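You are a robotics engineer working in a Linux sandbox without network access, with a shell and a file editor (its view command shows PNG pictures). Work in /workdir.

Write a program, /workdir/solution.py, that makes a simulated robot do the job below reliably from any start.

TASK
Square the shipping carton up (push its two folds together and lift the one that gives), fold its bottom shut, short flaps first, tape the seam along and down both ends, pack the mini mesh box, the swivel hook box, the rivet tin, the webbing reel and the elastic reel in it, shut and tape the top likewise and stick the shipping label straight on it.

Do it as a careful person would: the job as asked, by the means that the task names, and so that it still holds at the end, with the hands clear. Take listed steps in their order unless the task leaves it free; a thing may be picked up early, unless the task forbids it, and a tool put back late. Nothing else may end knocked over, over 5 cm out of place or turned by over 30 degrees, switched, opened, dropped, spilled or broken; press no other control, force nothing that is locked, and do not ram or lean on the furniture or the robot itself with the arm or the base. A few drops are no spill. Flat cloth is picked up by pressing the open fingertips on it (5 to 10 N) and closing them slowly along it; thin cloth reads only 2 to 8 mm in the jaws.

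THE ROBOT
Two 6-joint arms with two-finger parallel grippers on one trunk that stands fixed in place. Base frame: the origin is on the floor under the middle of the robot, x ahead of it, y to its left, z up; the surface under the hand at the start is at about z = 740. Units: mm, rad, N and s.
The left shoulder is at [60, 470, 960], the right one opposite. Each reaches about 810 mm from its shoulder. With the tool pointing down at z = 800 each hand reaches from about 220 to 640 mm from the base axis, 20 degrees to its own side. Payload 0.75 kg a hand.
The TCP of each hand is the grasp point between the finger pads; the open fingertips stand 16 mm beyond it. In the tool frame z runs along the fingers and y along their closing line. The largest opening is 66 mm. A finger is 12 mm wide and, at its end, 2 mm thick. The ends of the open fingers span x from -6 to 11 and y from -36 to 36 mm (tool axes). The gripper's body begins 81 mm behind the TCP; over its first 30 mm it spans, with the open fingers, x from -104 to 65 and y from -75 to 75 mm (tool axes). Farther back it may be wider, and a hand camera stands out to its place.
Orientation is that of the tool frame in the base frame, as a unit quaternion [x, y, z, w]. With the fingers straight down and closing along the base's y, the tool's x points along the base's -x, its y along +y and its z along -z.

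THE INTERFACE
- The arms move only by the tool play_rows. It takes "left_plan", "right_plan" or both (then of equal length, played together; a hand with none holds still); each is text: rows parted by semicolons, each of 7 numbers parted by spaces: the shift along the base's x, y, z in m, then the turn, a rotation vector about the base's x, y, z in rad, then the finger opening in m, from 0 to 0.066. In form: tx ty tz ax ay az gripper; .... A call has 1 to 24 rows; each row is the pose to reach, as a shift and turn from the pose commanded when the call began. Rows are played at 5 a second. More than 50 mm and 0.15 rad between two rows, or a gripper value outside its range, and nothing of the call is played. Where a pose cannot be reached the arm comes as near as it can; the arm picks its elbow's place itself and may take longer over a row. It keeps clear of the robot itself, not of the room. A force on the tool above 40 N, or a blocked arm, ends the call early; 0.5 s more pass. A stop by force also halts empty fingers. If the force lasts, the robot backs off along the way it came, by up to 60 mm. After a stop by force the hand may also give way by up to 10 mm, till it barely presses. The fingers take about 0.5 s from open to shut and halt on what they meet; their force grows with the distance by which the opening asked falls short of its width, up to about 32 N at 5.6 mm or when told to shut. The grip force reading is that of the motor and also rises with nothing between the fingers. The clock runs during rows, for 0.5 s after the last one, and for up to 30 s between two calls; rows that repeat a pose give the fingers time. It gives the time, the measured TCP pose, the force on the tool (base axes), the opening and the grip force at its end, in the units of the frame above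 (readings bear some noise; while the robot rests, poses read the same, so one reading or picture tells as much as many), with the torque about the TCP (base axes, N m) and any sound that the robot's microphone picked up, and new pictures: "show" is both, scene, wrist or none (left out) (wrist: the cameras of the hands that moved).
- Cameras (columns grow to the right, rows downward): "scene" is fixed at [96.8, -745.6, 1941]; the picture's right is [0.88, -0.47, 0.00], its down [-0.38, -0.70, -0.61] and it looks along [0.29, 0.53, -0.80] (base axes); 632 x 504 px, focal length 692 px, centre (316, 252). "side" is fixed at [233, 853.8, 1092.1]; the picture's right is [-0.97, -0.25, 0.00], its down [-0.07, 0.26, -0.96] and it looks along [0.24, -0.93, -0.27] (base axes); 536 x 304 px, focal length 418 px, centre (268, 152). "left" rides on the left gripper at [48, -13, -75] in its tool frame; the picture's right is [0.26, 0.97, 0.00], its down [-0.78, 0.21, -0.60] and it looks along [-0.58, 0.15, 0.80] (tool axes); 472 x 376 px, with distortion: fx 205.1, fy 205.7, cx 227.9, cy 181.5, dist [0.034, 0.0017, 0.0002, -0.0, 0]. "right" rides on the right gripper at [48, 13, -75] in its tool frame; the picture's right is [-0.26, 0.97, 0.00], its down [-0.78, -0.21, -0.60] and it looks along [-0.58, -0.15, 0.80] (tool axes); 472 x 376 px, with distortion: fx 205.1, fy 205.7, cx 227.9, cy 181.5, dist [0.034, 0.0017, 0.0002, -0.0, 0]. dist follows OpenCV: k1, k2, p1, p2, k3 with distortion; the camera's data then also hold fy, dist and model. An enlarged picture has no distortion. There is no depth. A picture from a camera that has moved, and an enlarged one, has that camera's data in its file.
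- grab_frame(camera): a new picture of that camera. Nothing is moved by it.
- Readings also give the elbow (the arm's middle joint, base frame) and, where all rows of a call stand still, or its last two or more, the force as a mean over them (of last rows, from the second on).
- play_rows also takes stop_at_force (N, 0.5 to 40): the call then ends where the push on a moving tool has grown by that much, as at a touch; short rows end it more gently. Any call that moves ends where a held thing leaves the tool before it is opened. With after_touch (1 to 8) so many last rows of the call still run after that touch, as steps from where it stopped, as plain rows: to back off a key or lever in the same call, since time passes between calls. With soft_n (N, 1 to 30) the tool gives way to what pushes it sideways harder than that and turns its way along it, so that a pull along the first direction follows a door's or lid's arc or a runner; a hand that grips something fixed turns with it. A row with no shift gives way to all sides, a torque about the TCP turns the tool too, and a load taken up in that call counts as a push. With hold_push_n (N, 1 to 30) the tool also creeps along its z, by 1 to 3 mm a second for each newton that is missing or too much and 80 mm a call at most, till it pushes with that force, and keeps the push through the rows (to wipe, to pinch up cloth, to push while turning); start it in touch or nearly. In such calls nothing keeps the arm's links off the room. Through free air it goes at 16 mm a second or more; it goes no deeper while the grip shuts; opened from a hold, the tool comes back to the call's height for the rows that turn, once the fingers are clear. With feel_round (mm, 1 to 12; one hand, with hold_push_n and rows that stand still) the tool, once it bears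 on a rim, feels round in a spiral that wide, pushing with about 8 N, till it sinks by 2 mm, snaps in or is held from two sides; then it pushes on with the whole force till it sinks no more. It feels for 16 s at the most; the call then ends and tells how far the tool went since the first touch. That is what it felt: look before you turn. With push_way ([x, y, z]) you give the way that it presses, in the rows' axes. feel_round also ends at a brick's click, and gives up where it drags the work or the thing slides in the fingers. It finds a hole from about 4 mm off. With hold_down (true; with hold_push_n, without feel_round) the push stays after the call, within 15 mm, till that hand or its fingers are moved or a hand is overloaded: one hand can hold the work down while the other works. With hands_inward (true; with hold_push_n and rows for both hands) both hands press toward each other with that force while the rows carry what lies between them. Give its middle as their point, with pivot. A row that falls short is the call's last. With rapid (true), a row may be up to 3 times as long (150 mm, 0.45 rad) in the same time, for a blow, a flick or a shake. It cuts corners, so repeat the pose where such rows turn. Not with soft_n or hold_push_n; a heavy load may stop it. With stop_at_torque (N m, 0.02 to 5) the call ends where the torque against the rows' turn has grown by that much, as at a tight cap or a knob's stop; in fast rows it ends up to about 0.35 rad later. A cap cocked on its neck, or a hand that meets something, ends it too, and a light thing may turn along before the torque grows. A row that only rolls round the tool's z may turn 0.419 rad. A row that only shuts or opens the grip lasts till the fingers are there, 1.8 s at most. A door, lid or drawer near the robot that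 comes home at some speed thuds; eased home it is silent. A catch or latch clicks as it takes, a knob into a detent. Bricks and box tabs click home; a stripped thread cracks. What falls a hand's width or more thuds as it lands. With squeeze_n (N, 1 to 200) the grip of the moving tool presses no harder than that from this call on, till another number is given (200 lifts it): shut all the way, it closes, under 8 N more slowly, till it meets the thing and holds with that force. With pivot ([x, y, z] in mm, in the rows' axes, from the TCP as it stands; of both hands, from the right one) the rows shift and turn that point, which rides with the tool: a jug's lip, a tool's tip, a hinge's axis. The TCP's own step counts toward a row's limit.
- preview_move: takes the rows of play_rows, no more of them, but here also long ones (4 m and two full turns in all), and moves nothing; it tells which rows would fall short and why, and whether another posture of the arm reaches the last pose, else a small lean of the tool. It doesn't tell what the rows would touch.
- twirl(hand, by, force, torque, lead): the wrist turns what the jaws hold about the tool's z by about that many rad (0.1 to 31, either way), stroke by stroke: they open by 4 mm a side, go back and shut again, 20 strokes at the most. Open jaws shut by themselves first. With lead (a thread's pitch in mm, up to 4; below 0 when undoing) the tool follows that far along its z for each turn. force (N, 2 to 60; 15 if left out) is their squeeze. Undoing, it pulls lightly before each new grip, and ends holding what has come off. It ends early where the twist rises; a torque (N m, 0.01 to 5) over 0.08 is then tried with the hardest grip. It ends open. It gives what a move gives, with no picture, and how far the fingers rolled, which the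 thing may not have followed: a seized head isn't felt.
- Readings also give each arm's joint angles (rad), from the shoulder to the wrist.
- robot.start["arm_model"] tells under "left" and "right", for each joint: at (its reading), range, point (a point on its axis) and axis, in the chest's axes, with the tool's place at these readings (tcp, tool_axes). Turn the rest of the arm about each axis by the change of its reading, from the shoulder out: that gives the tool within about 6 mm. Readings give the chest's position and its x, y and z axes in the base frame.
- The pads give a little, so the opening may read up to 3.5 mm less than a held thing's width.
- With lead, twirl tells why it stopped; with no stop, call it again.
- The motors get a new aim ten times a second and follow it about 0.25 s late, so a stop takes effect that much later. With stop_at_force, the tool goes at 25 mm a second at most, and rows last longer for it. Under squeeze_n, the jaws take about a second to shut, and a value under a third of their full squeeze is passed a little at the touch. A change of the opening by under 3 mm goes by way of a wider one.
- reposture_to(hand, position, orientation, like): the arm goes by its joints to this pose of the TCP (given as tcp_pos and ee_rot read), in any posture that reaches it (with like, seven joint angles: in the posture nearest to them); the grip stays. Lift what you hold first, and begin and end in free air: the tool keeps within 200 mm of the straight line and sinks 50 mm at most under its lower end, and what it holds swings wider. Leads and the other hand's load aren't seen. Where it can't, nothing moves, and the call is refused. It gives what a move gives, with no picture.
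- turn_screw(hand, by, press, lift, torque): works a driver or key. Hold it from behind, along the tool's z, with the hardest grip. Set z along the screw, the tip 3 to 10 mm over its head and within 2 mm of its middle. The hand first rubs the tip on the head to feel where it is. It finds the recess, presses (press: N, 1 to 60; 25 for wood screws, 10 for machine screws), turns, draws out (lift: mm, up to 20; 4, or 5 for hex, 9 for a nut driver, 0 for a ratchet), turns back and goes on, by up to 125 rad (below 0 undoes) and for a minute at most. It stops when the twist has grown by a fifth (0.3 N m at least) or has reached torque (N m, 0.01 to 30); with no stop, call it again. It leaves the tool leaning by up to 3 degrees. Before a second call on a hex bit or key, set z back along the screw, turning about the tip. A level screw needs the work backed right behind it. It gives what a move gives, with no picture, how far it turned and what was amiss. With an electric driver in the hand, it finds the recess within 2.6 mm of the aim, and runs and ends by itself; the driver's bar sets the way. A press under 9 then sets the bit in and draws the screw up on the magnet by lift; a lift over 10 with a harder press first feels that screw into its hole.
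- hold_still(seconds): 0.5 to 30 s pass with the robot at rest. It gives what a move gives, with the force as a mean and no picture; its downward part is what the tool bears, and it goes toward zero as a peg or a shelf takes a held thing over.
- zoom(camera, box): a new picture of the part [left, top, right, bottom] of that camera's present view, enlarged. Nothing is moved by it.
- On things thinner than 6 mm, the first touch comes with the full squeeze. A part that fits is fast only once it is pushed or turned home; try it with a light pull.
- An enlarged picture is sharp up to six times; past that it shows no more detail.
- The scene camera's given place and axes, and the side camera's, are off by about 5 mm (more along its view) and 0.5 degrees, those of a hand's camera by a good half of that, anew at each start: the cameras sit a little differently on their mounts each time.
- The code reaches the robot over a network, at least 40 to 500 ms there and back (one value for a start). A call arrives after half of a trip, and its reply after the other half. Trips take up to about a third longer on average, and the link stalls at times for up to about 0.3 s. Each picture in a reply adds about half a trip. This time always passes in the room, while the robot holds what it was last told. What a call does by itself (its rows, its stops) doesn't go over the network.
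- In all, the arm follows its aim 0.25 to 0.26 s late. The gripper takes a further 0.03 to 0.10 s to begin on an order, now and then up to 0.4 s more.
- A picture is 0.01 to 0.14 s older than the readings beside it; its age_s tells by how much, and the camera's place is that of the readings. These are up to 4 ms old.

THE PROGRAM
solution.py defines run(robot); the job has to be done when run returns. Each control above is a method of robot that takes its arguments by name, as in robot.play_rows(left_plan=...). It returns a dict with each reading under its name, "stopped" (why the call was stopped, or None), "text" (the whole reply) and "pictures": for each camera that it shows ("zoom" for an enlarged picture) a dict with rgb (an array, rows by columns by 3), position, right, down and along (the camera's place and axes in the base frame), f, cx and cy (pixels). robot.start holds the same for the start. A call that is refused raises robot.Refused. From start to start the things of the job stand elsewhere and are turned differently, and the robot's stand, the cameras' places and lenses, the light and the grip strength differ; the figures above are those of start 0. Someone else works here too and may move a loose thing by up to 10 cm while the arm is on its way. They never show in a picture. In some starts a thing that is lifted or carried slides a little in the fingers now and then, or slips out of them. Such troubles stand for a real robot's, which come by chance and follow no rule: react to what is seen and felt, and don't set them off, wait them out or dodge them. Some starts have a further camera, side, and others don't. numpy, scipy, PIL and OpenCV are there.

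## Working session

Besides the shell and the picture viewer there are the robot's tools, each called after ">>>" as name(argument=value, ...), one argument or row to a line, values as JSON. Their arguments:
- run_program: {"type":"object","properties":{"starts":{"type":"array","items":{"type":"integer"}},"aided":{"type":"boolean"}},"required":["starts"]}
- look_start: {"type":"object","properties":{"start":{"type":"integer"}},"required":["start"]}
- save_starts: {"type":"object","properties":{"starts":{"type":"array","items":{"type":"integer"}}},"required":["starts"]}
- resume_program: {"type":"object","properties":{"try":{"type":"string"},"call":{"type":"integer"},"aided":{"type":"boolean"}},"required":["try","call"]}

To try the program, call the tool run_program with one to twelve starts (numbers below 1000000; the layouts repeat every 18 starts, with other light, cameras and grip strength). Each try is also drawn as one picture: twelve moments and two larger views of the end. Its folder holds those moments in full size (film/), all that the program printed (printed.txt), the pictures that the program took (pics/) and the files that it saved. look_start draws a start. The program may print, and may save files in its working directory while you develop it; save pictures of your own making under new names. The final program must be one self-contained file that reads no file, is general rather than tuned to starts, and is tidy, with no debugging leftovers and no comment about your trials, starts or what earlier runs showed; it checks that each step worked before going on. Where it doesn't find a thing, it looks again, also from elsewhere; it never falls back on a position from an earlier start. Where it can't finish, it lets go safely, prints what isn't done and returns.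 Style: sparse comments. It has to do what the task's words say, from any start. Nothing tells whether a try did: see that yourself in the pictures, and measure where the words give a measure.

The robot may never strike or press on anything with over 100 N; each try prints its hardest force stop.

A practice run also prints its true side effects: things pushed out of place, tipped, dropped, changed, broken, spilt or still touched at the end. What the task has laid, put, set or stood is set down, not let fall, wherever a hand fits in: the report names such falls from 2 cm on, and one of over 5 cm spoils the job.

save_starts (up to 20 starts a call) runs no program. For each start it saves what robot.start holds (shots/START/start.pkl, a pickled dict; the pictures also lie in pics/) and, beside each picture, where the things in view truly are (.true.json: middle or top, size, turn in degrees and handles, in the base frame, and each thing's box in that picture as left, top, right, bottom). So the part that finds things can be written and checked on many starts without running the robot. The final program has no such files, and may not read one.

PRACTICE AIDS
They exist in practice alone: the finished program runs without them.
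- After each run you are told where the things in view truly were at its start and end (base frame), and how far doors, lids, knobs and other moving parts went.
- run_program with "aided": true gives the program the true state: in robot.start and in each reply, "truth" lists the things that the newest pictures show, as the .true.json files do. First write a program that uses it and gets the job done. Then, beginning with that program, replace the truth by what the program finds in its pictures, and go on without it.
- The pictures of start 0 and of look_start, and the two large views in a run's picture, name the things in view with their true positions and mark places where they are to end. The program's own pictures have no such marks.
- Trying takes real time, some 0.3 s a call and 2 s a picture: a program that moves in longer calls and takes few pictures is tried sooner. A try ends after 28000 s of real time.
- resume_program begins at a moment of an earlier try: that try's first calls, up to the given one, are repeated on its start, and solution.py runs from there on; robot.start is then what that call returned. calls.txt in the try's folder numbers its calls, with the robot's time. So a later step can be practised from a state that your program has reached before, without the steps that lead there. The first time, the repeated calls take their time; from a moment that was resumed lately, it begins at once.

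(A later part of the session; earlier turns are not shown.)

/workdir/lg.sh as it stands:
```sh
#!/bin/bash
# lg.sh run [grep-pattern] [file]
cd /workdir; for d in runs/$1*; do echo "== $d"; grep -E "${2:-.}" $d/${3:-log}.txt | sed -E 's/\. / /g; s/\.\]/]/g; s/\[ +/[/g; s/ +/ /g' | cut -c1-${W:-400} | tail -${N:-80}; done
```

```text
truly, parts that move: shipping carton back bottom flap turns from 90 (shut) to 0 (open) degrees: 0 at the start, 0 to 0.1 on the way, 0.1 at the end; shipping carton right bottom flap turns from 90 (shut) to 0 (open) degrees: -0 at the start, -0.1 to -0 on the way, -0.1 at the end; shipping carton back wall turns from 90 (shut) to 0 (open) degrees: 178 at the start, 126.8 to 178 on the way, 169.7 at the end; shipping carton front bottom flap turns from 90 (shut) to 0 (open) degrees: 0 at the start, 0 to 0.1 on the way, 0 at the end; shipping carton right wall turns from 90 (shut) to 0 (open) degrees: 2 at the start, 2 to 53.2 on the way, 10.3 at the end; shipping carton left bottom flap turns from 90 (shut) to 0 (open) degrees: 0 at the start, 0 to 0 on the way, 0 at the end; shipping carton left wall turns from 90 (shut) to 0 (open) degrees: 2 at the start, 2 to 53.3 on the way, 10.3 at the end; shipping carton back top flap turns from 90 (shut) to 0 (open) degrees: 0 at the start, 0 to 0.1 on the way, 0.1 at the end

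start 3: the program ran to its end; ended at 908 s after 466 calls; force stops 0; side effects: picking tray was pushed out of place; order carton back bottom is still touched; order carton front bottom is still touched; picture: runs/099_start3/film.png
truly, at the start (base frame, mm): shipping carton middle [484.0, -4.0, 742.0], turned -120.0 degrees; mini mesh box middle [550.0, 313.0, 762.0], turned 96.0 degrees; shipping carton inside top [445.0, 18.0, 828.0], turned -120.0 degrees; swivel hook box middle [639.0, 277.0, 757.0], turned 96.0 degrees; rivet tin middle [629.0, 379.0, 756.0], turned 96.0 degrees; webbing reel middle [726.0, 281.0, 759.0], turned 96.0 degrees; elastic reel middle [716.0, 381.0, 765.0], turned 96.0 degrees; shipping label middle [697.0, -387.0, 815.0], turned -78.0 degrees; shipping carton back bottom flap middle [319.0, -106.0, 752.0], turned to 0.0 degrees (shut 90.0, open 0.0); shipping carton back wall middle [400.0, -152.0, 752.0], turned to 178.0 degrees (shut 90.0, open 0.0); shipping carton right bottom flap middle [305.0, -138.0, 745.0], turned to -0.0 degrees (shut 90.0, open 0.0); shipping carton right wall middle [383.0, -183.0, 745.0], turned to 2.0 degrees (shut 90.0, open 0.0); shipping carton front bottom flap middle [402.0, 42.0, 742.0], turned to 0.0 degrees (shut 90.0, open 0.0); shipping carton left bottom flap middle [423.0, 71.0, 749.0], turned to 0.0 degrees (shut 90.0, open 0.0); shipping carton back top flap middle [482.0, -198.0, 752.0], turned to 0.0 degrees (shut 90.0, open 0.0); shipping carton left wall middle [501.0, 26.0, 749.0], turned to 2.0 degrees (shut 90.0, open 0.0)
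truly, at the end (base frame, mm): shipping carton middle [275.0, 54.0, 876.0], turned -47.0 degrees; mini mesh box middle [400.0, 371.0, 762.0], turned 96.0 degrees; shipping carton inside top [338.0, 114.0, 921.0], turned -47.0 degrees; swivel hook box middle [489.0, 336.0, 757.0], turned 96.0 degrees; rivet tin middle [478.0, 437.0, 756.0], turned 96.0 degrees; webbing reel middle [576.0, 340.0, 759.0], turned 96.0 degrees; elastic reel middle [565.0, 440.0, 765.0], turned 96.0 degrees; shipping label middle [697.0, -387.0, 815.0], turned -78.0 degrees; shipping carton front bottom flap middle [306.0, 84.0, 927.0], turned to 90.3 degrees (shut 90.0, open 0.0); shipping carton back bottom flap middle [374.0, 139.0, 927.0], turned to 90.3 degrees (shut 90.0, open 0.0); shipping carton right bottom flap middle [395.0, 55.0, 923.0], turned to 90.0 degrees (shut 90.0, open 0.0); shipping carton left bottom flap middle [285.0, 168.0, 923.0], turned to 90.0 degrees (shut 90.0, open 0.0); shipping carton back wall middle [405.0, 169.0, 876.0], turned to 92.2 degrees (shut 90.0, open 0.0); shipping carton right wall middle [423.0, 23.0, 876.0], turned to 87.8 degrees (shut 90.0, open 0.0); shipping carton left wall middle [256.0, 200.0, 876.0], turned to 87.8 degrees (shut 90.0, open 0.0); shipping carton front top flap middle [277.0, 56.0, 783.0], turned to 4.2 degrees (shut 90.0, open 0.0)
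truly, parts that move: shipping carton back bottom flap turns from 90 (shut) to 0 (open) degrees: 0 at the start, -1.4 to 90.3 on the way, 90.3 at the end; shipping carton back wall turns from 90 (shut) to 0 (open) degrees: 178 at the start, 45 to 178 on the way, 92.2 at the end; shipping carton right bottom flap turns from 90 (shut) to 0 (open) degrees: -0 at the start, -0 to 142.7 on the way, 90 at the end; shipping carton right wall turns from 90 (shut) to 0 (open) degrees: 2 at the start, 2 to 135 on the way, 87.8 at the end; shipping carton front bottom flap turns from 90 (shut) to 0 (open) degrees: 0 at the start, -1.2 to 90.3 on the way, 90.3 at the end; shipping carton left bottom flap turns from 90 (shut) to 0 (open) degrees: 0 at the start, 0 to 146.8 on the way, 90 at the end; shipping carton back top flap turns from 90 (shut) to 0 (open) degrees: 0 at the start, -0.6 to 1.6 on the way, 0.7 at the end; shipping carton left wall turns from 90 (shut) to 0 (open) degrees: 2 at the start, 2 to 135 on the way, 87.8 at the end
Going on, though the tape gun is not to be seen.

start 4: the program ran to its end; ended at 1370 s after 605 calls; force stops 2, the hardest at 46 N; side effects: picking tray was pushed out of place; order carton back bottom is still touched; order carton front bottom is still touched; picture: runs/099_start4/film.png
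truly, at the start (base frame, mm): shipping carton middle [401.0, -1.0, 742.0], turned -95.0 degrees; mini mesh box middle [512.0, 334.0, 762.0], turned 74.0 degrees; shipping carton inside top [356.0, 4.0, 828.0], turned -95.0 degrees; swivel hook box middle [582.0, 267.0, 757.0], turned 74.0 degrees; rivet tin middle [609.0, 365.0, 756.0], turned 74.0 degrees; webbing reel middle [664.0, 239.0, 759.0], turned 74.0 degrees; elastic reel middle [691.0, 335.0, 765.0], turned 74.0 degrees; shipping label middle [657.0, -380.0, 815.0], turned -90.0 degrees; shipping carton back bottom flap middle [291.0, -161.0, 752.0], turned to 0.0 degrees (shut 90.0, open 0.0); shipping carton back wall middle [385.0, -170.0, 752.0], turned to 178.0 degrees (shut 90.0, open 0.0); shipping carton right bottom flap middle [292.0, -196.0, 745.0], turned to -0.0 degrees (shut 90.0, open 0.0); shipping carton right wall middle [381.0, -205.0, 745.0], turned to 2.0 degrees (shut 90.0, open 0.0); shipping carton front bottom flap middle [307.0, 8.0, 742.0], turned to 0.0 degrees (shut 90.0, open 0.0); shipping carton left bottom flap middle [314.0, 43.0, 749.0], turned to 0.0 degrees (shut 90.0, open 0.0); shipping carton left wall middle [404.0, 34.0, 749.0], turned to 2.0 degrees (shut 90.0, open 0.0); shipping carton back top flap middle [478.0, -178.0, 752.0], turned to 0.0 degrees (shut 90.0, open 0.0)
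truly, at the end (base frame, mm): shipping carton middle [310.0, -104.0, 876.0], turned -32.0 degrees; mini mesh box middle [406.0, 418.0, 762.0], turned 75.0 degrees; shipping carton inside top [355.0, -31.0, 921.0], turned -32.0 degrees; swivel hook box middle [477.0, 352.0, 757.0], turned 75.0 degrees; rivet tin middle [503.0, 451.0, 756.0], turned 75.0 degrees; webbing reel middle [559.0, 325.0, 759.0], turned 75.0 degrees; elastic reel middle [585.0, 421.0, 765.0], turned 75.0 degrees; shipping label middle [657.0, -380.0, 815.0], turned -90.0 degrees; shipping carton back bottom flap middle [384.0, 3.0, 927.0], turned to 90.2 degrees (shut 90.0, open 0.0); shipping carton front bottom flap middle [332.0, -68.0, 927.0], turned to 90.3 degrees (shut 90.0, open 0.0); shipping carton left bottom flap middle [290.0, 8.0, 923.0], turned to 90.0 degrees (shut 90.0, open 0.0); shipping carton right bottom flap middle [426.0, -72.0, 923.0], turned to 90.0 degrees (shut 90.0, open 0.0); shipping carton back wall middle [406.0, 40.0, 876.0], turned to 92.2 degrees (shut 90.0, open 0.0); shipping carton left wall middle [254.0, 32.0, 876.0], turned to 87.8 degrees (shut 90.0, open 0.0); shipping carton right wall middle [462.0, -96.0, 876.0], turned to 87.8 degrees (shut 90.0, open 0.0); shipping carton back top flap middle [406.0, 40.0, 783.0], turned to -0.5 degrees (shut 90.0, open 0.0)
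truly, parts that move: shipping carton back bottom flap turns from 90 (shut) to 0 (open) degrees: 0 at the start, -1.4 to 90.2 on the way, 90.2 at the end; shipping carton back wall turns from 90 (shut) to 0 (open) degrees: 178 at the start, 45 to 178 on the way, 92.2 at the end; shipping carton right bottom flap turns from 90 (shut) to 0 (open) degrees: -0 at the start, -0 to 142.4 on the way, 90 at the end; shipping carton right wall turns from 90 (shut) to 0 (open) degrees: 2 at the start, 2 to 135 on the way, 87.8 at the end; shipping carton front bottom flap turns from 90 (shut) to 0 (open) degrees: 0 at the start, -1.4 to 90.3 on the way, 90.3 at the end; shipping carton left bottom flap turns from 90 (shut) to 0 (open) degrees: 0 at the start, 0 to 145.6 on the way, 90 at the end; shipping carton left wall turns from 90 (shut) to 0 (open) degrees: 2 at the start, 2 to 135 on the way, 87.8 at the end; shipping carton back top flap turns from 90 (shut) to 0 (open) degrees: 0 at the start, -0.5 to 2 on the way, -0.5 at the end
Going on, though the tape gun is not to be seen.

start 5: the program ran to its end; ended at 804 s after 445 calls; force stops 0; side effects: picking tray was pushed out of place; order carton back bottom is still touched; order carton front bottom is still touched; picture: runs/099_start5/film.png
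truly, at the start (base frame, mm): shipping carton middle [315.0, -4.0, 742.0], turned -85.0 degrees; mini mesh box middle [648.0, 251.0, 762.0], turned -86.0 degrees; shipping carton inside top [270.0, -8.0, 828.0], turned -85.0 degrees; swivel hook box middle [560.0, 290.0, 757.0], turned -86.0 degrees; rivet tin middle [567.0, 188.0, 756.0], turned -86.0 degrees; webbing reel middle [473.0, 289.0, 759.0], turned -86.0 degrees; elastic reel middle [479.0, 189.0, 765.0], turned -86.0 degrees; shipping label middle [706.0, -410.0, 815.0], turned -89.0 degrees; shipping carton back wall middle [329.0, -174.0, 752.0], turned to 178.0 degrees (shut 90.0, open 0.0); shipping carton left top flap middle [402.0, 38.0, 749.0], turned to 0.0 degrees (shut 90.0, open 0.0); shipping carton left wall middle [312.0, 31.0, 749.0], turned to 2.0 degrees (shut 90.0, open 0.0); shipping carton back top flap middle [423.0, -166.0, 752.0], turned to 0.0 degrees (shut 90.0, open 0.0); shipping carton back bottom flap middle [236.0, -182.0, 752.0], turned to 0.0 degrees (shut 90.0, open 0.0); shipping carton front top flap middle [408.0, 4.0, 742.0], turned to 0.0 degrees (shut 90.0, open 0.0); picking tray middle [558.0, 245.0, 746.0], turned -86.0 degrees; shipping carton front bottom flap middle [221.0, -12.0, 742.0], turned to 0.0 degrees (shut 90.0, open 0.0)
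truly, at the end (base frame, mm): shipping carton middle [306.0, -106.0, 876.0], turned -32.0 degrees; mini mesh box middle [568.0, 372.0, 762.0], turned -86.0 degrees; shipping carton inside top [351.0, -32.0, 921.0], turned -32.0 degrees; swivel hook box middle [480.0, 411.0, 757.0], turned -86.0 degrees; rivet tin middle [487.0, 310.0, 756.0], turned -86.0 degrees; webbing reel middle [393.0, 410.0, 759.0], turned -86.0 degrees; elastic reel middle [400.0, 310.0, 765.0], turned -86.0 degrees; shipping label middle [706.0, -410.0, 815.0], turned -89.0 degrees; shipping carton front bottom flap middle [329.0, -69.0, 927.0], turned to 90.3 degrees (shut 90.0, open 0.0); shipping carton left bottom flap middle [286.0, 6.0, 923.0], turned to 90.0 degrees (shut 90.0, open 0.0); shipping carton back bottom flap middle [380.0, 2.0, 927.0], turned to 90.3 degrees (shut 90.0, open 0.0); shipping carton right bottom flap middle [422.0, -74.0, 923.0], turned to 90.0 degrees (shut 90.0, open 0.0); shipping carton back wall middle [402.0, 38.0, 876.0], turned to 92.2 degrees (shut 90.0, open 0.0); shipping carton left wall middle [250.0, 30.0, 876.0], turned to 87.8 degrees (shut 90.0, open 0.0); shipping carton right wall middle [458.0, -98.0, 876.0], turned to 87.8 degrees (shut 90.0, open 0.0); shipping carton left top flap middle [250.0, 30.0, 786.0], turned to 0.0 degrees (shut 90.0, open 0.0)
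truly, parts that move: shipping carton back wall turns from 90 (shut) to 0 (open) degrees: 178 at the start, 45 to 178 on the way, 92.2 at the end; shipping carton left top flap turns from 90 (shut) to 0 (open) degrees: 0 at the start, 0 to 0 on the way, 0 at the end; shipping carton left wall turns from 90 (shut) to 0 (open) degrees: 2 at the start, 2 to 135 on the way, 87.8 at the end; shipping carton back top flap turns from 90 (shut) to 0 (open) degrees: 0 at the start, -0.8 to 2.7 on the way, 0.3 at the end; shipping carton back bottom flap turns from 90 (shut) to 0 (open) degrees: 0 at the start, -1.4 to 90.3 on the way, 90.3 at the end; shipping carton front top flap turns from 90 (shut) to 0 (open) degrees: 0 at the start, 0 to 5.2 on the way, 2.4 at the end; shipping carton front bottom flap turns from 90 (shut) to 0 (open) degrees: 0 at the start, -1.4 to 90.3 on the way, 90.3 at the end; shipping carton left bottom flap turns from 90 (shut) to 0 (open) degrees: 0 at the start, 0 to 146.6 on the way, 90 at the end
Going on, though the tape gun is not back in its place.

start 6: the program ran to its end; ended at 542 s after 327 calls; force stops 0; side effects: picking tray was pushed out of place; picture: runs/099_start6/film.png
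truly, at the start (base frame, mm): shipping carton middle [405.0, 79.0, 742.0], turned -94.0 degrees; mini mesh box middle [651.0, 349.0, 762.0], turned -87.0 degrees; shipping carton inside top [360.0, 82.0, 828.0], turned -94.0 degrees; swivel hook box middle [563.0, 389.0, 757.0], turned -87.0 degrees; rivet tin middle [569.0, 287.0, 756.0], turned -87.0 degrees; webbing reel middle [476.0, 389.0, 759.0], turned -87.0 degrees; elastic reel middle [482.0, 289.0, 765.0], turned -87.0 degrees; shipping label middle [689.0, -343.0, 815.0], turned -91.0 degrees; shipping carton back bottom flap middle [299.0, -84.0, 752.0], turned to 0.0 degrees (shut 90.0, open 0.0); shipping carton right bottom flap middle [301.0, -119.0, 745.0], turned to -0.0 degrees (shut 90.0, open 0.0); picking tray middle [561.0, 344.0, 746.0], turned -87.0 degrees; shipping carton left bottom flap middle [317.0, 120.0, 749.0], turned to 0.0 degrees (shut 90.0, open 0.0); shipping carton back wall middle [393.0, -90.0, 752.0], turned to 178.0 degrees (shut 90.0, open 0.0); shipping carton left wall middle [407.0, 114.0, 749.0], turned to 2.0 degrees (shut 90.0, open 0.0); shipping carton right wall middle [391.0, -126.0, 745.0], turned to 2.0 degrees (shut 90.0, open 0.0); shipping carton front bottom flap middle [311.0, 86.0, 742.0], turned to 0.0 degrees (shut 90.0, open 0.0)
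truly, at the end (base frame, mm): shipping carton middle [387.0, -127.0, 876.0], turned -31.0 degrees; mini mesh box middle [587.0, 411.0, 762.0], turned -88.0 degrees; shipping carton inside top [432.0, -53.0, 921.0], turned -31.0 degrees; swivel hook box middle [500.0, 452.0, 757.0], turned -88.0 degrees; rivet tin middle [504.0, 351.0, 756.0], turned -88.0 degrees; webbing reel middle [412.0, 453.0, 759.0], turned -88.0 degrees; elastic reel middle [416.0, 354.0, 765.0], turned -87.0 degrees; shipping label middle [689.0, -343.0, 815.0], turned -91.0 degrees; shipping carton right bottom flap middle [502.0, -94.0, 921.0], turned to 92.7 degrees (shut 90.0, open 0.0); shipping carton right wall middle [538.0, -118.0, 876.0], turned to 88.1 degrees (shut 90.0, open 0.0); shipping carton left bottom flap middle [366.0, -15.0, 922.0], turned to 92.0 degrees (shut 90.0, open 0.0); shipping carton left wall middle [330.0, 9.0, 876.0], turned to 88.1 degrees (shut 90.0, open 0.0); shipping carton front bottom flap middle [409.0, -90.0, 927.0], turned to 90.4 degrees (shut 90.0, open 0.0); shipping carton right top flap middle [538.0, -118.0, 787.0], turned to 0.0 degrees (shut 90.0, open 0.0); shipping carton back bottom flap middle [459.0, -19.0, 927.0], turned to 90.4 degrees (shut 90.0, open 0.0); shipping carton left top flap middle [330.0, 9.0, 787.0], turned to -0.0 degrees (shut 90.0, open 0.0)
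truly, parts that move: shipping carton back bottom flap turns from 90 (shut) to 0 (open) degrees: 0 at the start, -1.5 to 90.4 on the way, 90.4 at the end; shipping carton right bottom flap turns from 90 (shut) to 0 (open) degrees: -0 at the start, -0 to 140.8 on the way, 92.7 at the end; shipping carton left bottom flap turns from 90 (shut) to 0 (open) degrees: 0 at the start, 0 to 145.9 on the way, 92 at the end; shipping carton back wall turns from 90 (shut) to 0 (open) degrees: 178 at the start, 45 to 178 on the way, 91.9 at the end; shipping carton left wall turns from 90 (shut) to 0 (open) degrees: 2 at the start, 2 to 135 on the way, 88.1 at the end; shipping carton right wall turns from 90 (shut) to 0 (open) degrees: 2 at the start, 2 to 135 on the way, 88.1 at the end; shipping carton front bottom flap turns from 90 (shut) to 0 (open) degrees: 0 at the start, -1.4 to 90.4 on the way, 90.4 at the end; shipping carton left top flap turns from 90 (shut) to 0 (open) degrees: 0 at the start, 0 to 0 on the way, -0 at the end
Going on, though the right hand cannot reach [330. 258. 885.].

start 7: the program ran to its end; ended at 765 s after 449 calls; force stops 0; side effects: none; picture: runs/099_start7/film.png
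truly, at the start (base frame, mm): shipping carton middle [479.0, 42.0, 742.0], turned -102.0 degrees; mini mesh box middle [376.0, 383.0, 762.0], turned 80.0 degrees; shipping carton inside top [435.0, 52.0, 828.0], turned -102.0 degrees; swivel hook box middle [451.0, 324.0, 757.0], turned 80.0 degrees; rivet tin middle [469.0, 424.0, 756.0], turned 80.0 degrees; webbing reel middle [536.0, 304.0, 759.0], turned 80.0 degrees; elastic reel middle [554.0, 402.0, 765.0], turned 80.0 degrees; shipping label middle [716.0, -348.0, 815.0], turned -89.0 degrees; shipping carton back bottom flap middle [351.0, -104.0, 752.0], turned to 0.0 degrees (shut 90.0, open 0.0); picking tray middle [464.0, 367.0, 746.0], turned 80.0 degrees; shipping carton right bottom flap middle [347.0, -139.0, 745.0], turned to -0.0 degrees (shut 90.0, open 0.0); shipping carton front bottom flap middle [387.0, 62.0, 742.0], turned to 0.0 degrees (shut 90.0, open 0.0); shipping carton back wall middle [443.0, -124.0, 752.0], turned to 178.0 degrees (shut 90.0, open 0.0); shipping carton left bottom flap middle [398.0, 96.0, 749.0], turned to 0.0 degrees (shut 90.0, open 0.0); shipping carton left wall middle [486.0, 77.0, 749.0], turned to 2.0 degrees (shut 90.0, open 0.0); shipping carton back top flap middle [534.0, -143.0, 752.0], turned to 0.0 degrees (shut 90.0, open 0.0)
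truly, at the end (base frame, mm): shipping carton middle [313.0, -80.0, 876.0], turned -34.0 degrees; mini mesh box middle [376.0, 383.0, 762.0], turned 80.0 degrees; shipping carton inside top [362.0, -8.0, 921.0], turned -34.0 degrees; swivel hook box middle [451.0, 324.0, 757.0], turned 80.0 degrees; rivet tin middle [469.0, 424.0, 756.0], turned 80.0 degrees; webbing reel middle [536.0, 304.0, 759.0], turned 80.0 degrees; elastic reel middle [554.0, 402.0, 765.0], turned 80.0 degrees; shipping label middle [716.0, -348.0, 815.0], turned -89.0 degrees; shipping carton right wall middle [465.0, -79.0, 876.0], turned to 88.0 degrees (shut 90.0, open 0.0); shipping carton right bottom flap middle [430.0, -53.0, 923.0], turned to 90.0 degrees (shut 90.0, open 0.0); shipping carton left bottom flap middle [299.0, 33.0, 923.0], turned to 90.0 degrees (shut 90.0, open 0.0); shipping carton left wall middle [264.0, 59.0, 876.0], turned to 88.0 degrees (shut 90.0, open 0.0); blue tape gun middle [372.0, 50.0, 956.0], turned 15.0 degrees; shipping carton front bottom flap middle [338.0, -44.0, 927.0], turned to 90.2 degrees (shut 90.0, open 0.0); shipping carton right top flap middle [465.0, -79.0, 787.0], turned to -0.0 degrees (shut 90.0, open 0.0); shipping carton back bottom flap middle [391.0, 24.0, 927.0], turned to 90.1 degrees (shut 90.0, open 0.0)
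truly, parts that move: shipping carton back bottom flap turns from 90 (shut) to 0 (open) degrees: 0 at the start, -1.4 to 90.3 on the way, 90.1 at the end; shipping carton right bottom flap turns from 90 (shut) to 0 (open) degrees: -0 at the start, -0 to 143.3 on the way, 90 at the end; shipping carton front bottom flap turns from 90 (shut) to 0 (open) degrees: 0 at the start, -1.4 to 90.4 on the way, 90.2 at the end; shipping carton back wall turns from 90 (shut) to 0 (open) degrees: 178 at the start, 45 to 178 on the way, 92 at the end; shipping carton left bottom flap turns from 90 (shut) to 0 (open) degrees: 0 at the start, 0 to 146.7 on the way, 90 at the end; shipping carton left wall turns from 90 (shut) to 0 (open) degrees: 2 at the start, 2 to 135 on the way, 88 at the end; shipping carton back top flap turns from 90 (shut) to 0 (open) degrees: 0 at the start, 0 to 2.1 on the way, 1.4 at the end; shipping carton left top flap turns from 90 (shut) to 0 (open) degrees: 0 at the start, 0 to 0 on the way, 0 at the end
Going on, though the tape gun is not to be seen.

start 8: the program ran to its end; ended at 695 s after 356 calls; force stops 0; side effects: picking tray was pushed out of place; picture: runs/099_start8/film.png
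truly, at the start (base frame, mm): shipping carton middle [452.0, 128.0, 742.0], turned -118.0 degrees; mini mesh box middle [483.0, 398.0, 762.0], turned 93.0 degrees; shipping carton inside top [413.0, 149.0, 828.0], turned -118.0 degrees; swivel hook box middle [570.0, 357.0, 757.0], turned 93.0 degrees; rivet tin middle [565.0, 459.0, 756.0], turned 93.0 degrees; webbing reel middle [658.0, 357.0, 759.0], turned 93.0 degrees; elastic reel middle [653.0, 457.0, 765.0], turned 93.0 degrees; shipping label middle [644.0, -300.0, 815.0], turned -93.0 degrees; shipping carton back wall middle [371.0, -22.0, 752.0], turned to 178.0 degrees (shut 90.0, open 0.0); shipping carton right wall middle [354.0, -53.0, 745.0], turned to 2.0 degrees (shut 90.0, open 0.0); shipping carton back bottom flap middle [288.0, 23.0, 752.0], turned to 0.0 degrees (shut 90.0, open 0.0); shipping carton right bottom flap middle [275.0, -10.0, 745.0], turned to -0.0 degrees (shut 90.0, open 0.0); shipping carton back top flap middle [453.0, -66.0, 752.0], turned to 0.0 degrees (shut 90.0, open 0.0); shipping carton right top flap middle [433.0, -95.0, 745.0], turned to -0.0 degrees (shut 90.0, open 0.0); shipping carton front bottom flap middle [369.0, 173.0, 742.0], turned to 0.0 degrees (shut 90.0, open 0.0); shipping carton left wall middle [469.0, 159.0, 749.0], turned to 2.0 degrees (shut 90.0, open 0.0)
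truly, at the end (base frame, mm): shipping carton middle [311.0, -88.0, 876.0], turned -34.0 degrees; mini mesh box middle [414.0, 453.0, 762.0], turned 93.0 degrees; shipping carton inside top [359.0, -16.0, 921.0], turned -34.0 degrees; swivel hook box middle [501.0, 412.0, 757.0], turned 93.0 degrees; rivet tin middle [496.0, 514.0, 756.0], turned 93.0 degrees; webbing reel middle [588.0, 411.0, 759.0], turned 93.0 degrees; elastic reel middle [584.0, 511.0, 765.0], turned 93.0 degrees; shipping label middle [644.0, -300.0, 815.0], turned -93.0 degrees; shipping carton right wall middle [462.0, -85.0, 876.0], turned to 88.8 degrees (shut 90.0, open 0.0); shipping carton right bottom flap middle [426.0, -60.0, 923.0], turned to 90.0 degrees (shut 90.0, open 0.0); shipping carton left bottom flap middle [295.0, 27.0, 923.0], turned to 90.0 degrees (shut 90.0, open 0.0); shipping carton left wall middle [260.0, 52.0, 876.0], turned to 88.8 degrees (shut 90.0, open 0.0); shipping carton front bottom flap middle [335.0, -52.0, 927.0], turned to 90.2 degrees (shut 90.0, open 0.0); shipping carton right top flap middle [462.0, -85.0, 787.0], turned to 0.1 degrees (shut 90.0, open 0.0); shipping carton back bottom flap middle [387.0, 18.0, 927.0], turned to 90.3 degrees (shut 90.0, open 0.0); blue tape gun middle [410.0, -307.0, 769.0], turned 16.0 degrees
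truly, parts that move: shipping carton back wall turns from 90 (shut) to 0 (open) degrees: 178 at the start, 45 to 178 on the way, 91.2 at the end; shipping carton right wall turns from 90 (shut) to 0 (open) degrees: 2 at the start, 2 to 135 on the way, 88.8 at the end; shipping carton back bottom flap turns from 90 (shut) to 0 (open) degrees: 0 at the start, -1.5 to 90.3 on the way, 90.3 at the end; shipping carton right bottom flap turns from 90 (shut) to 0 (open) degrees: -0 at the start, -0 to 142.5 on the way, 90 at the end; shipping carton back top flap turns from 90 (shut) to 0 (open) degrees: 0 at the start, -0.6 to 2.4 on the way, 1.3 at the end; shipping carton right top flap turns from 90 (shut) to 0 (open) degrees: -0 at the start, -0 to 0.1 on the way, 0.1 at the end; shipping carton front bottom flap turns from 90 (shut) to 0 (open) degrees: 0 at the start, -1 to 90.3 on the way, 90.2 at the end; shipping carton left wall turns from 90 (shut) to 0 (open) degrees: 2 at the start, 2 to 135 on the way, 88.8 at the end

start 9: the program ran to its end; ended at 744 s after 373 calls; force stops 0; side effects: picking tray was pushed out of place; picture: runs/099_start9/film.png
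truly, at the start (base frame, mm): shipping carton middle [473.0, 58.0, 742.0], turned -86.0 degrees; mini mesh box middle [523.0, 319.0, 762.0], turned -92.0 degrees; shipping carton inside top [428.0, 55.0, 828.0], turned -86.0 degrees; swivel hook box middle [440.0, 368.0, 757.0], turned -92.0 degrees; rivet tin middle [436.0, 266.0, 756.0], turned -92.0 degrees; webbing reel middle [354.0, 376.0, 759.0], turned -92.0 degrees; elastic reel middle [349.0, 276.0, 765.0], turned -92.0 degrees; shipping label middle [671.0, -377.0, 815.0], turned -62.0 degrees; shipping carton back bottom flap middle [391.0, -118.0, 752.0], turned to 0.0 degrees (shut 90.0, open 0.0); shipping carton front bottom flap middle [379.0, 52.0, 742.0], turned to 0.0 degrees (shut 90.0, open 0.0); shipping carton back wall middle [484.0, -111.0, 752.0], turned to 178.0 degrees (shut 90.0, open 0.0); shipping carton left bottom flap middle [380.0, 87.0, 749.0], turned to 0.0 degrees (shut 90.0, open 0.0); picking tray middle [433.0, 323.0, 746.0], turned -92.0 degrees; shipping carton left wall middle [470.0, 93.0, 749.0], turned to 2.0 degrees (shut 90.0, open 0.0); shipping carton back top flap middle [578.0, -105.0, 752.0], turned to 0.0 degrees (shut 90.0, open 0.0); blue tape gun middle [434.0, -308.0, 769.0], turned 16.0 degrees
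truly, at the end (base frame, mm): shipping carton middle [315.0, -83.0, 876.0], turned -30.0 degrees; mini mesh box middle [524.0, 411.0, 762.0], turned -93.0 degrees; shipping carton inside top [358.0, -7.0, 921.0], turned -30.0 degrees; swivel hook box middle [441.0, 460.0, 757.0], turned -93.0 degrees; rivet tin middle [437.0, 358.0, 756.0], turned -93.0 degrees; webbing reel middle [355.0, 468.0, 759.0], turned -93.0 degrees; elastic reel middle [350.0, 369.0, 765.0], turned -93.0 degrees; shipping label middle [671.0, -377.0, 815.0], turned -62.0 degrees; shipping carton right wall middle [466.0, -70.0, 876.0], turned to 87.8 degrees (shut 90.0, open 0.0); shipping carton right bottom flap middle [430.0, -47.0, 923.0], turned to 90.0 degrees (shut 90.0, open 0.0); shipping carton left bottom flap middle [292.0, 29.0, 923.0], turned to 90.0 degrees (shut 90.0, open 0.0); shipping carton left wall middle [255.0, 52.0, 876.0], turned to 87.8 degrees (shut 90.0, open 0.0); shipping carton front bottom flap middle [336.0, -45.0, 927.0], turned to 90.2 degrees (shut 90.0, open 0.0); shipping carton right top flap middle [466.0, -70.0, 787.0], turned to -0.0 degrees (shut 90.0, open 0.0); shipping carton back bottom flap middle [385.0, 27.0, 927.0], turned to 90.3 degrees (shut 90.0, open 0.0); shipping carton left top flap middle [255.0, 52.0, 787.0], turned to 0.0 degrees (shut 90.0, open 0.0)
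truly, parts that move: shipping carton back bottom flap turns from 90 (shut) to 0 (open) degrees: 0 at the start, -1.4 to 90.3 on the way, 90.3 at the end; shipping carton front bottom flap turns from 90 (shut) to 0 (open) degrees: 0 at the start, -1.4 to 90.3 on the way, 90.2 at the end; shipping carton back wall turns from 90 (shut) to 0 (open) degrees: 178 at the start, 45 to 178 on the way, 92.2 at the end; shipping carton left bottom flap turns from 90 (shut) to 0 (open) degrees: 0 at the start, 0 to 146.5 on the way, 90 at the end; shipping carton left wall turns from 90 (shut) to 0 (open) degrees: 2 at the start, 2 to 135 on the way, 87.8 at the end; shipping carton back top flap turns from 90 (shut) to 0 (open) degrees: 0 at the start, -0.6 to 1.7 on the way, 0.3 at the end; shipping carton left top flap turns from 90 (shut) to 0 (open) degrees: 0 at the start, 0 to 0 on the way, 0 at the end; shipping carton front top flap turns from 90 (shut) to 0 (open) degrees: 0 at the start, 0 to 2.2 on the way, 1.2 at the end

start 10: the program ran to its end; ended at 990 s after 517 calls; force stops 1, the hardest at 50 N; side effects: picking tray was pushed out of place; picture: runs/099_start10/film.png
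truly, at the start (base frame, mm): shipping carton middle [385.0, 102.0, 742.0], turned -102.0 degrees; mini mesh box middle [605.0, 254.0, 762.0], turned 180.0 degrees; shipping carton inside top [341.0, 111.0, 828.0], turned -102.0 degrees; swivel hook box middle [650.0, 339.0, 757.0], turned 180.0 degrees; rivet tin middle [548.0, 339.0, 756.0], turned 180.0 degrees; webbing reel middle [655.0, 426.0, 759.0], turned 180.0 degrees; elastic reel middle [555.0, 426.0, 765.0], turned 180.0 degrees; shipping label middle [607.0, -333.0, 815.0], turned -76.0 degrees; navy mesh sample middle [309.0, 705.0, 757.0]; shipping carton back bottom flap middle [258.0, -45.0, 752.0], turned to 0.0 degrees (shut 90.0, open 0.0); shipping carton back wall middle [349.0, -64.0, 752.0], turned to 178.0 degrees (shut 90.0, open 0.0); shipping carton right bottom flap middle [254.0, -80.0, 745.0], turned to -0.0 degrees (shut 90.0, open 0.0); shipping carton right wall middle [342.0, -99.0, 745.0], turned to 2.0 degrees (shut 90.0, open 0.0); shipping carton back top flap middle [441.0, -84.0, 752.0], turned to 0.0 degrees (shut 90.0, open 0.0); shipping carton front bottom flap middle [293.0, 122.0, 742.0], turned to 0.0 degrees (shut 90.0, open 0.0); shipping carton left bottom flap middle [304.0, 155.0, 749.0], turned to 0.0 degrees (shut 90.0, open 0.0)
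truly, at the end (base frame, mm): shipping carton middle [330.0, -66.0, 876.0], turned -25.0 degrees; mini mesh box middle [538.0, 339.0, 762.0], turned 180.0 degrees; shipping carton inside top [367.0, 12.0, 921.0], turned -25.0 degrees; swivel hook box middle [583.0, 424.0, 757.0], turned 180.0 degrees; rivet tin middle [481.0, 424.0, 756.0], turned 180.0 degrees; webbing reel middle [588.0, 511.0, 759.0], turned 180.0 degrees; elastic reel middle [488.0, 511.0, 765.0], turned 180.0 degrees; shipping label middle [607.0, -333.0, 815.0], turned -76.0 degrees; shipping carton right bottom flap middle [440.0, -21.0, 923.0], turned to 90.0 degrees (shut 90.0, open 0.0); shipping carton right wall middle [479.0, -40.0, 876.0], turned to 88.6 degrees (shut 90.0, open 0.0); shipping carton left bottom flap middle [297.0, 44.0, 923.0], turned to 90.0 degrees (shut 90.0, open 0.0); shipping carton left wall middle [258.0, 64.0, 876.0], turned to 88.6 degrees (shut 90.0, open 0.0); shipping carton front bottom flap middle [348.0, -27.0, 927.0], turned to 90.2 degrees (shut 90.0, open 0.0); shipping carton right top flap middle [479.0, -41.0, 787.0], turned to -0.0 degrees (shut 90.0, open 0.0); shipping carton back bottom flap middle [389.0, 50.0, 927.0], turned to 90.2 degrees (shut 90.0, open 0.0); shipping carton left top flap middle [258.0, 64.0, 787.0], turned to 0.0 degrees (shut 90.0, open 0.0)
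truly, parts that move: shipping carton back bottom flap turns from 90 (shut) to 0 (open) degrees: 0 at the start, -1.4 to 90.3 on the way, 90.2 at the end; shipping carton back wall turns from 90 (shut) to 0 (open) degrees: 178 at the start, 45 to 178 on the way, 91.4 at the end; shipping carton right bottom flap turns from 90 (shut) to 0 (open) degrees: -0 at the start, -0 to 141.8 on the way, 90 at the end; shipping carton right wall turns from 90 (shut) to 0 (open) degrees: 2 at the start, 2 to 135 on the way, 88.6 at the end; shipping carton back top flap turns from 90 (shut) to 0 (open) degrees: 0 at the start, -0.8 to 1.5 on the way, 1.1 at the end; shipping carton front bottom flap turns from 90 (shut) to 0 (open) degrees: 0 at the start, -1.4 to 90.3 on the way, 90.2 at the end; shipping carton left bottom flap turns from 90 (shut) to 0 (open) degrees: 0 at the start, 0 to 146.5 on the way, 90 at the end; shipping carton left wall turns from 90 (shut) to 0 (open) degrees: 2 at the start, 2 to 135 on the way, 88.6 at the end
Going on, though the tape gun is not to be seen.

start 11: the program ran to its end; ended at 1059 s after 504 calls; force stops 0; side effects: picking tray was pushed out of place; picture: runs/099_start11/film.png
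truly, at the start (base frame, mm): shipping carton middle [464.0, 30.0, 742.0], turned -93.0 degrees; mini mesh box middle [734.0, 326.0, 762.0], turned -110.0 degrees; shipping carton inside top [419.0, 32.0, 828.0], turned -93.0 degrees; swivel hook box middle [669.0, 398.0, 757.0], turned -110.0 degrees; rivet tin middle [634.0, 302.0, 756.0], turned -110.0 degrees; webbing reel middle [589.0, 432.0, 759.0], turned -110.0 degrees; elastic reel middle [555.0, 338.0, 765.0], turned -110.0 degrees; shipping label middle [672.0, -344.0, 815.0], turned -126.0 degrees; shipping carton back bottom flap middle [360.0, -134.0, 752.0], turned to 0.0 degrees (shut 90.0, open 0.0); shipping carton right bottom flap middle [362.0, -170.0, 745.0], turned to -0.0 degrees (shut 90.0, open 0.0); shipping carton front bottom flap middle [370.0, 35.0, 742.0], turned to 0.0 degrees (shut 90.0, open 0.0); shipping carton back wall middle [454.0, -140.0, 752.0], turned to 178.0 degrees (shut 90.0, open 0.0); shipping carton left bottom flap middle [376.0, 70.0, 749.0], turned to 0.0 degrees (shut 90.0, open 0.0); shipping carton left wall middle [465.0, 65.0, 749.0], turned to 2.0 degrees (shut 90.0, open 0.0); shipping carton back top flap middle [548.0, -145.0, 752.0], turned to 0.0 degrees (shut 90.0, open 0.0); navy mesh sample middle [359.0, 705.0, 757.0]
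truly, at the end (base frame, mm): shipping carton middle [327.0, -79.0, 876.0], turned -30.0 degrees; mini mesh box middle [589.0, 396.0, 762.0], turned -109.0 degrees; shipping carton inside top [370.0, -4.0, 921.0], turned -30.0 degrees; swivel hook box middle [523.0, 465.0, 757.0], turned -109.0 degrees; rivet tin middle [490.0, 369.0, 756.0], turned -108.0 degrees; webbing reel middle [442.0, 498.0, 759.0], turned -109.0 degrees; elastic reel middle [410.0, 403.0, 765.0], turned -109.0 degrees; shipping label middle [672.0, -344.0, 815.0], turned -126.0 degrees; shipping carton right wall middle [478.0, -66.0, 876.0], turned to 88.0 degrees (shut 90.0, open 0.0); shipping carton right bottom flap middle [441.0, -43.0, 923.0], turned to 90.0 degrees (shut 90.0, open 0.0); shipping carton left bottom flap middle [303.0, 33.0, 923.0], turned to 90.0 degrees (shut 90.0, open 0.0); shipping carton left wall middle [266.0, 55.0, 876.0], turned to 88.0 degrees (shut 90.0, open 0.0); shipping carton right top flap middle [478.0, -66.0, 787.0], turned to 0.0 degrees (shut 90.0, open 0.0); shipping carton front bottom flap middle [348.0, -42.0, 927.0], turned to 90.2 degrees (shut 90.0, open 0.0); shipping carton back bottom flap middle [396.0, 31.0, 927.0], turned to 90.3 degrees (shut 90.0, open 0.0); shipping carton left top flap middle [266.0, 55.0, 787.0], turned to 0.0 degrees (shut 90.0, open 0.0)
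truly, parts that move: shipping carton back bottom flap turns from 90 (shut) to 0 (open) degrees: 0 at the start, -1.4 to 90.3 on the way, 90.3 at the end; shipping carton right bottom flap turns from 90 (shut) to 0 (open) degrees: -0 at the start, -0 to 142.6 on the way, 90 at the end; shipping carton front bottom flap turns from 90 (shut) to 0 (open) degrees: 0 at the start, -1.3 to 90.3 on the way, 90.2 at the end; shipping carton back wall turns from 90 (shut) to 0 (open) degrees: 178 at the start, 45 to 178 on the way, 92 at the end; shipping carton left bottom flap turns from 90 (shut) to 0 (open) degrees: 0 at the start, 0 to 145.6 on the way, 90 at the end; shipping carton left wall turns from 90 (shut) to 0 (open) degrees: 2 at the start, 2 to 135 on the way, 88 at the end; shipping carton back top flap turns from 90 (shut) to 0 (open) degrees: 0 at the start, -0.1 to 2.9 on the way, 0.9 at the end; shipping carton left top flap turns from 90 (shut) to 0 (open) degrees: 0 at the start, 0 to 0 on the way, 0 at the end
Going on, though the tape gun is not to be seen.
```

```bash
cd /workdir; N=26 W=190 ./lg.sh 099_start "DROP|GUN|likeliest|tape|MARK 7|Fail|STOP|Error|SLIP|(hub|plate|roll) (up|down)" | grep -v "SLIP" | cut -c1-190 | head -190
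```

```text
== runs/099_start0
 likeliest hub up 1.04 [511 -475] -23
 seek_gun:1689 find hub up right 0.93
 GUN 595.7 gun c[510 -488 877] h[446 -488 948] tilt 52 yaw -16.0 z[733.0, 1020.0]
 likeliest plate up 0.89 [313 -461] -172
 seek_gun:1689 find plate up right 0.85
 GUN 639.7 gun c[510 -488 877] h[446 -488 948] tilt 52 yaw -16.0 z[733.0, 1020.0]
STOP 682.9 stopped in row 22 (right hand): the force on the tool passed its limit at 40 N (the readings are fro (array([308., -434., 756]), [0.12, 0.28, 2.45, 0.08, 0.46, 0.11])
 GUN hang True
 likeliest hub up 1.02 [502 -505] -34
 seek_gun:1689 find hub up right 0.92
 GUN 690.0 gun c[510 -488 877] h[446 -488 948] tilt 52 yaw -16.0 z[733.0, 1020.0]
 likeliest plate up 0.86 [312 -460] -179
 seek_gun:1689 find plate up right 0.81
 GUN 735.3 gun c[510 -488 877] h[446 -488 948] tilt 52 yaw -16.0 z[733.0, 1020.0]
STOP 776.6 stopped in row 22 (right hand): the force on the tool passed its limit at 40 N (the readings are fro (array([357., -445., 808]), [0.09, 0.11, 2.42, -0.01, 0.43, 0.01])
 GUN hang True
 likeliest plate up 0.63 [275 -460] -159
 likeliest plate up 0.75 [274 -461] -159
 seek_gun:1689 find plate up right+right+right 0.85
 GUN 806.6 gun c[510 -488 877] h[446 -488 948] tilt 52 yaw -16.0 z[733.0, 1020.0]
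STOP 851.2 stopped in row 22 (right hand): the force on the tool passed its limit at 40 N (the readings are fro (array([356., -446., 808]), [0.08, 0.11, 2.42, -0.01, 0.44, 0.01])
 GUN hang True
 tape: flaps open
lib.py", line 1617, in seal / lib.py", line 1656, in fetch_gun / lib.py", line 1772, in take_gun / lib.py", line 1052, in approach / lib.py", line 1019, in seek / lib.Failed: the gun is not 
== runs/099_start1
DROP 485.6 take_gun:1794 [575 -367 808]
 likeliest hub up 0.80 [464 -322] -50
 likeliest hub up 0.99 [461 -323] -48
 seek_gun:1689 find hub up right+right+right 0.95
 GUN 521.3 gun c[573 -322 892] h[523 -338 972] tilt 65 yaw 1.0 z[732.0, 1053.0]
 GUN hang True
 likeliest hub up 1.01 [467 -315] 6
 seek_gun:1689 find hub up right 0.94
 GUN 575.2 gun c[573 -322 892] h[523 -338 972] tilt 65 yaw 1.0 z[732.0, 1053.0]
 tape: flaps open
 likeliest hub up 1.04 [474 -296] 9
 seek_gun:1689 find hub up right 0.92
 GUN 801.2 gun c[439 -308 769] h[350 -340 769] tilt 0 yaw 9.0 z[740.0, 798.0]
 tape near 999 far 999 top 999999986432 999999875432 234567777772 000000005445 [1.0, 1.0, 1.0]
MARK 7 t 825.9 real 629 cpu 36 C[307 -99 876] y-31 t90 W=88 
== runs/099_start10
 likeliest roll down 0.30 [309 -409] -120
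 likeliest roll up 0.45 [264 -425] -168
 likeliest roll down 0.29 [322 -383] -113
 likeliest hub up 0.21 [698 -132] -67
 likeliest plate up 0.09 [735 -56] 0
 likeliest plate up 0.31 [739 -64] 3
 likeliest plate up 0.16 [792 -109] -92
 likeliest roll down 0.80 [307 -415] -111
 likeliest roll down 0.27 [308 -411] -123
 likeliest plate up 0.23 [700 -654] -8
 likeliest plate up -0.15 [607 -557] -47
 likeliest hub up 0.20 [441 -267] 18
 likeliest roll down -0.13 [353 -214] 81
 likeliest roll down 0.31 [283 -5] -24
 likeliest plate up 0.09 [164 -14] 88
 likeliest roll down 0.30 [703 -126] -94
 likeliest plate up 0.15 [784 -119] -92
 likeliest roll down 0.37 [668 73] -85
 likeliest plate up 0.10 [710 73] 85
 likeliest hub up 0.22 [703 -301] -166
 likeliest plate up -0.06 [737 -200] -138
 likeliest roll down 0.29 [674 -107] 121
 likeliest plate up 0.16 [783 -115] -92
 GUN 965.5 gun c[322 -373 827] h[336 -325 908] tilt 90 yaw -107.0 z[671.0, 983.0]
 tape near 999 far 787 top 999999986332 009997642222 222356666674 000000000667 [1.0, 1.0, 1.0]
MARK 7 t 989.5 real 797 cpu 75 C[330 -66 876] y-25 t90 W=89 
== runs/099_start11
 likeliest roll up 0.44 [469 -498] -135
 likeliest roll down 0.36 [495 -456] -90
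!! seek_gun:1689 find roll down right+right+right FAIL 0.49
 likeliest roll down 0.67 [502 -479] -89
 likeliest roll down 0.25 [498 -466] -84
 likeliest roll up 0.35 [494 -471] -112
 likeliest roll down 0.25 [496 -435] -86
 likeliest roll up 0.31 [485 -426] -54
 likeliest roll down 0.11 [499 -478] -91
 likeliest roll up 0.28 [483 -397] 138
 likeliest roll down 0.24 [500 -440] -83
 likeliest roll down 0.28 [495 -69] -149
 likeliest roll down 0.19 [465 31] -9
 likeliest roll up 0.36 [485 -430] -55
 likeliest roll down 0.11 [495 -461] -102
 likeliest roll up 0.36 [452 -341] 121
 likeliest roll up 0.09 [497 -448] -91
 likeliest roll down 0.28 [677 -126] 46
 likeliest plate up 0.03 [726 -167] 111
 likeliest roll down 0.37 [341 134] -129
 likeliest roll down 0.27 [299 95] 35
 likeliest roll down 0.31 [459 -116] -30
 likeliest roll up 0.23 [350 -42] -36
 GUN 1031.1 gun c[481 -414 827] h[453 -373 908] tilt 90 yaw -55.0 z[671.0, 983.0]
 tape near 999 far 999 top 999999987542 099999875321 222456666774 000000000022 [1.0, 1.0, 1.0]
MARK 7 t 1059.0 real 866 cpu 72 C[327 -79 876] y-30 t90 W=88 
== runs/099_start2
lib.py", line 1355, in stand / lib.py", line 1372, in see_carton / lib.py", line 1384, in seek_carton / lib.Failed: the carton is not to be seen / 
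== runs/099_start3
!! seek_gun:1689 find hub up right FAIL 0.46
 likeliest roll down 0.36 [525 -276] -149
 likeliest hub up 0.59 [622 -206] 140
!! seek_gun:1689 find hub up right+right+right FAIL 0.50
 likeliest roll down 0.54 [618 -199] 166
 likeliest hub up 0.52 [617 -207] 143
!! seek_gun:1689 find hub up right+right+right FAIL 0.48
 likeliest hub up 0.77 [635 -206] 146
 likeliest hub up 0.59 [618 -207] 138
!! seek_gun:1689 find hub up right+right+right FAIL 0.48
 likeliest hub up 0.33 [615 -210] 135
 likeliest hub up 0.66 [621 -205] 140
!! seek_gun:1689 find hub up right+right+right FAIL 0.49
 likeliest hub up 0.55 [616 -208] 139
 likeliest hub up 0.65 [620 -207] 140
!! seek_gun:1689 find hub up right+right+right FAIL 0.52
 likeliest plate up 0.33 [737 -140] 86
 likeliest plate up 0.17 [771 -170] 111
 likeliest plate up 0.28 [635 -701] -8
 likeliest plate up -0.17 [538 -773] 3
 likeliest hub up 0.54 [626 -207] 143
 likeliest hub up 0.66 [620 -206] 140
!! seek_gun:1689 find hub up right+right+right FAIL 0.49
 GUN 782.4 gun c[655 -226 793] h[731 -274 822] tilt 22 yaw 137.0 z[710.0, 877.0]
 tape: flaps open
lib.py", line 1617, in seal / lib.py", line 1656, in fetch_gun / lib.py", line 1772, in take_gun / lib.py", line 1052, in approach / lib.py", line 1019, in seek / lib.Failed: the gun is not 
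== runs/099_start4
 likeliest roll down 0.48 [252 -419] -165
 likeliest plate up 0.51 [247 -408] -154
!! seek_gun:1689 find plate up right+right+right FAIL 0.49
 likeliest roll down 0.34 [274 -431] -149
 likeliest plate up 0.51 [248 -407] -154
!! seek_gun:1689 find plate up right+right+right FAIL 0.48
 likeliest plate up 0.59 [233 -425] -163
 likeliest plate up 0.48 [246 -409] -154
!! seek_gun:1689 find plate up right+right+right FAIL 0.47
 likeliest roll down 0.22 [837 -445] 98
 likeliest plate up -0.03 [928 -409] -98
 likeliest roll up 0.43 [248 -418] -168
 likeliest plate up 0.53 [248 -404] -154
!! seek_gun:1689 find plate up right+right+right FAIL 0.46
 likeliest roll down 0.22 [837 -428] -91
 likeliest hub up -0.03 [912 -462] 96
 likeliest roll down 0.35 [548 81] 61
 likeliest roll up 0.18 [467 126] -48
 likeliest roll up 0.32 [580 71] -130
 likeliest roll down 0.15 [530 124] -20
 likeliest roll down 0.34 [695 16] -76
 likeliest plate up 0.16 [744 11] 90
 likeliest plate up 0.37 [828 -1] -95
 GUN 1184.8 gun c[600 -123 1095] h[586 -113 1189] tilt 88 yaw -126.0 z[940.0, 1250.0]
 tape: flaps open
lib.py", line 1617, in seal / lib.py", line 1656, in fetch_gun / lib.py", line 1772, in take_gun / lib.py", line 1052, in approach / lib.py", line 1019, in seek / lib.Failed: the gun is not 
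== runs/099_start5
 seek_gun:1689 find plate up right 0.84
 GUN 571.5 gun c[583 -150 1097] h[565 -155 1190] tilt 99 yaw 74.0 z[939.0, 1256.0]
 GUN hang False
 GUN drag
 likeliest plate up 0.92 [516 -478] -139
 seek_gun:1689 find plate up right 0.83
 GUN 594.4 gun c[583 -150 1097] h[565 -155 1190] tilt 99 yaw 74.0 z[939.0, 1256.0]
 GUN hang False
 GUN drag
 likeliest plate up 0.93 [516 -465] -139
 seek_gun:1689 find plate up right 0.81
 GUN 617.3 gun c[583 -150 1097] h[565 -155 1190] tilt 99 yaw 74.0 z[939.0, 1256.0]
 GUN hang False
 GUN drag
 likeliest plate up 0.94 [518 -458] -139
 seek_gun:1689 find plate up right 0.81
 GUN 640.5 gun c[583 -150 1097] h[565 -155 1190] tilt 99 yaw 74.0 z[939.0, 1256.0]
 GUN hang False
 GUN drag
 likeliest plate up 0.94 [515 -435] -139
 seek_gun:1689 find plate up right 0.84
 GUN 664.7 gun c[583 -150 1097] h[565 -155 1190] tilt 99 yaw 74.0 z[939.0, 1256.0]
 GUN hang False
 GUN drag
 tape: flaps open
lib.py", line 1617, in seal / lib.py", line 1656, in fetch_gun / lib.py", line 1772, in take_gun / lib.py", line 1052, in approach / lib.py", line 1019, in seek / lib.Failed: the gun is not 
== runs/099_start6
DROP 495.7 lay_gun:1899 [243 61 981]
 likeliest hub up 0.65 [331 258] 167
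 likeliest hub up 0.96 [332 260] 169
 seek_gun:1689 find hub up right+right+right 0.94
 GUN 516.1 gun c[454 -68 1084] h[435 -57 1177] tilt 90 yaw -38.0 z[928.0, 1240.0]
 GUN hang False
 tape near 999 far 999 top 998753222232 998764222222 444566777782 000000000445 [1.0, 1.0, 1.0]
MARK 7 t 542.3 real 429 cpu 27 C[387 -127 876] y-31 t90 W=88 LBF=92 RBF=93 
== runs/099_start7
 likeliest roll up 0.55 [761 -107] -63
 likeliest plate up 0.21 [817 -121] 88
```

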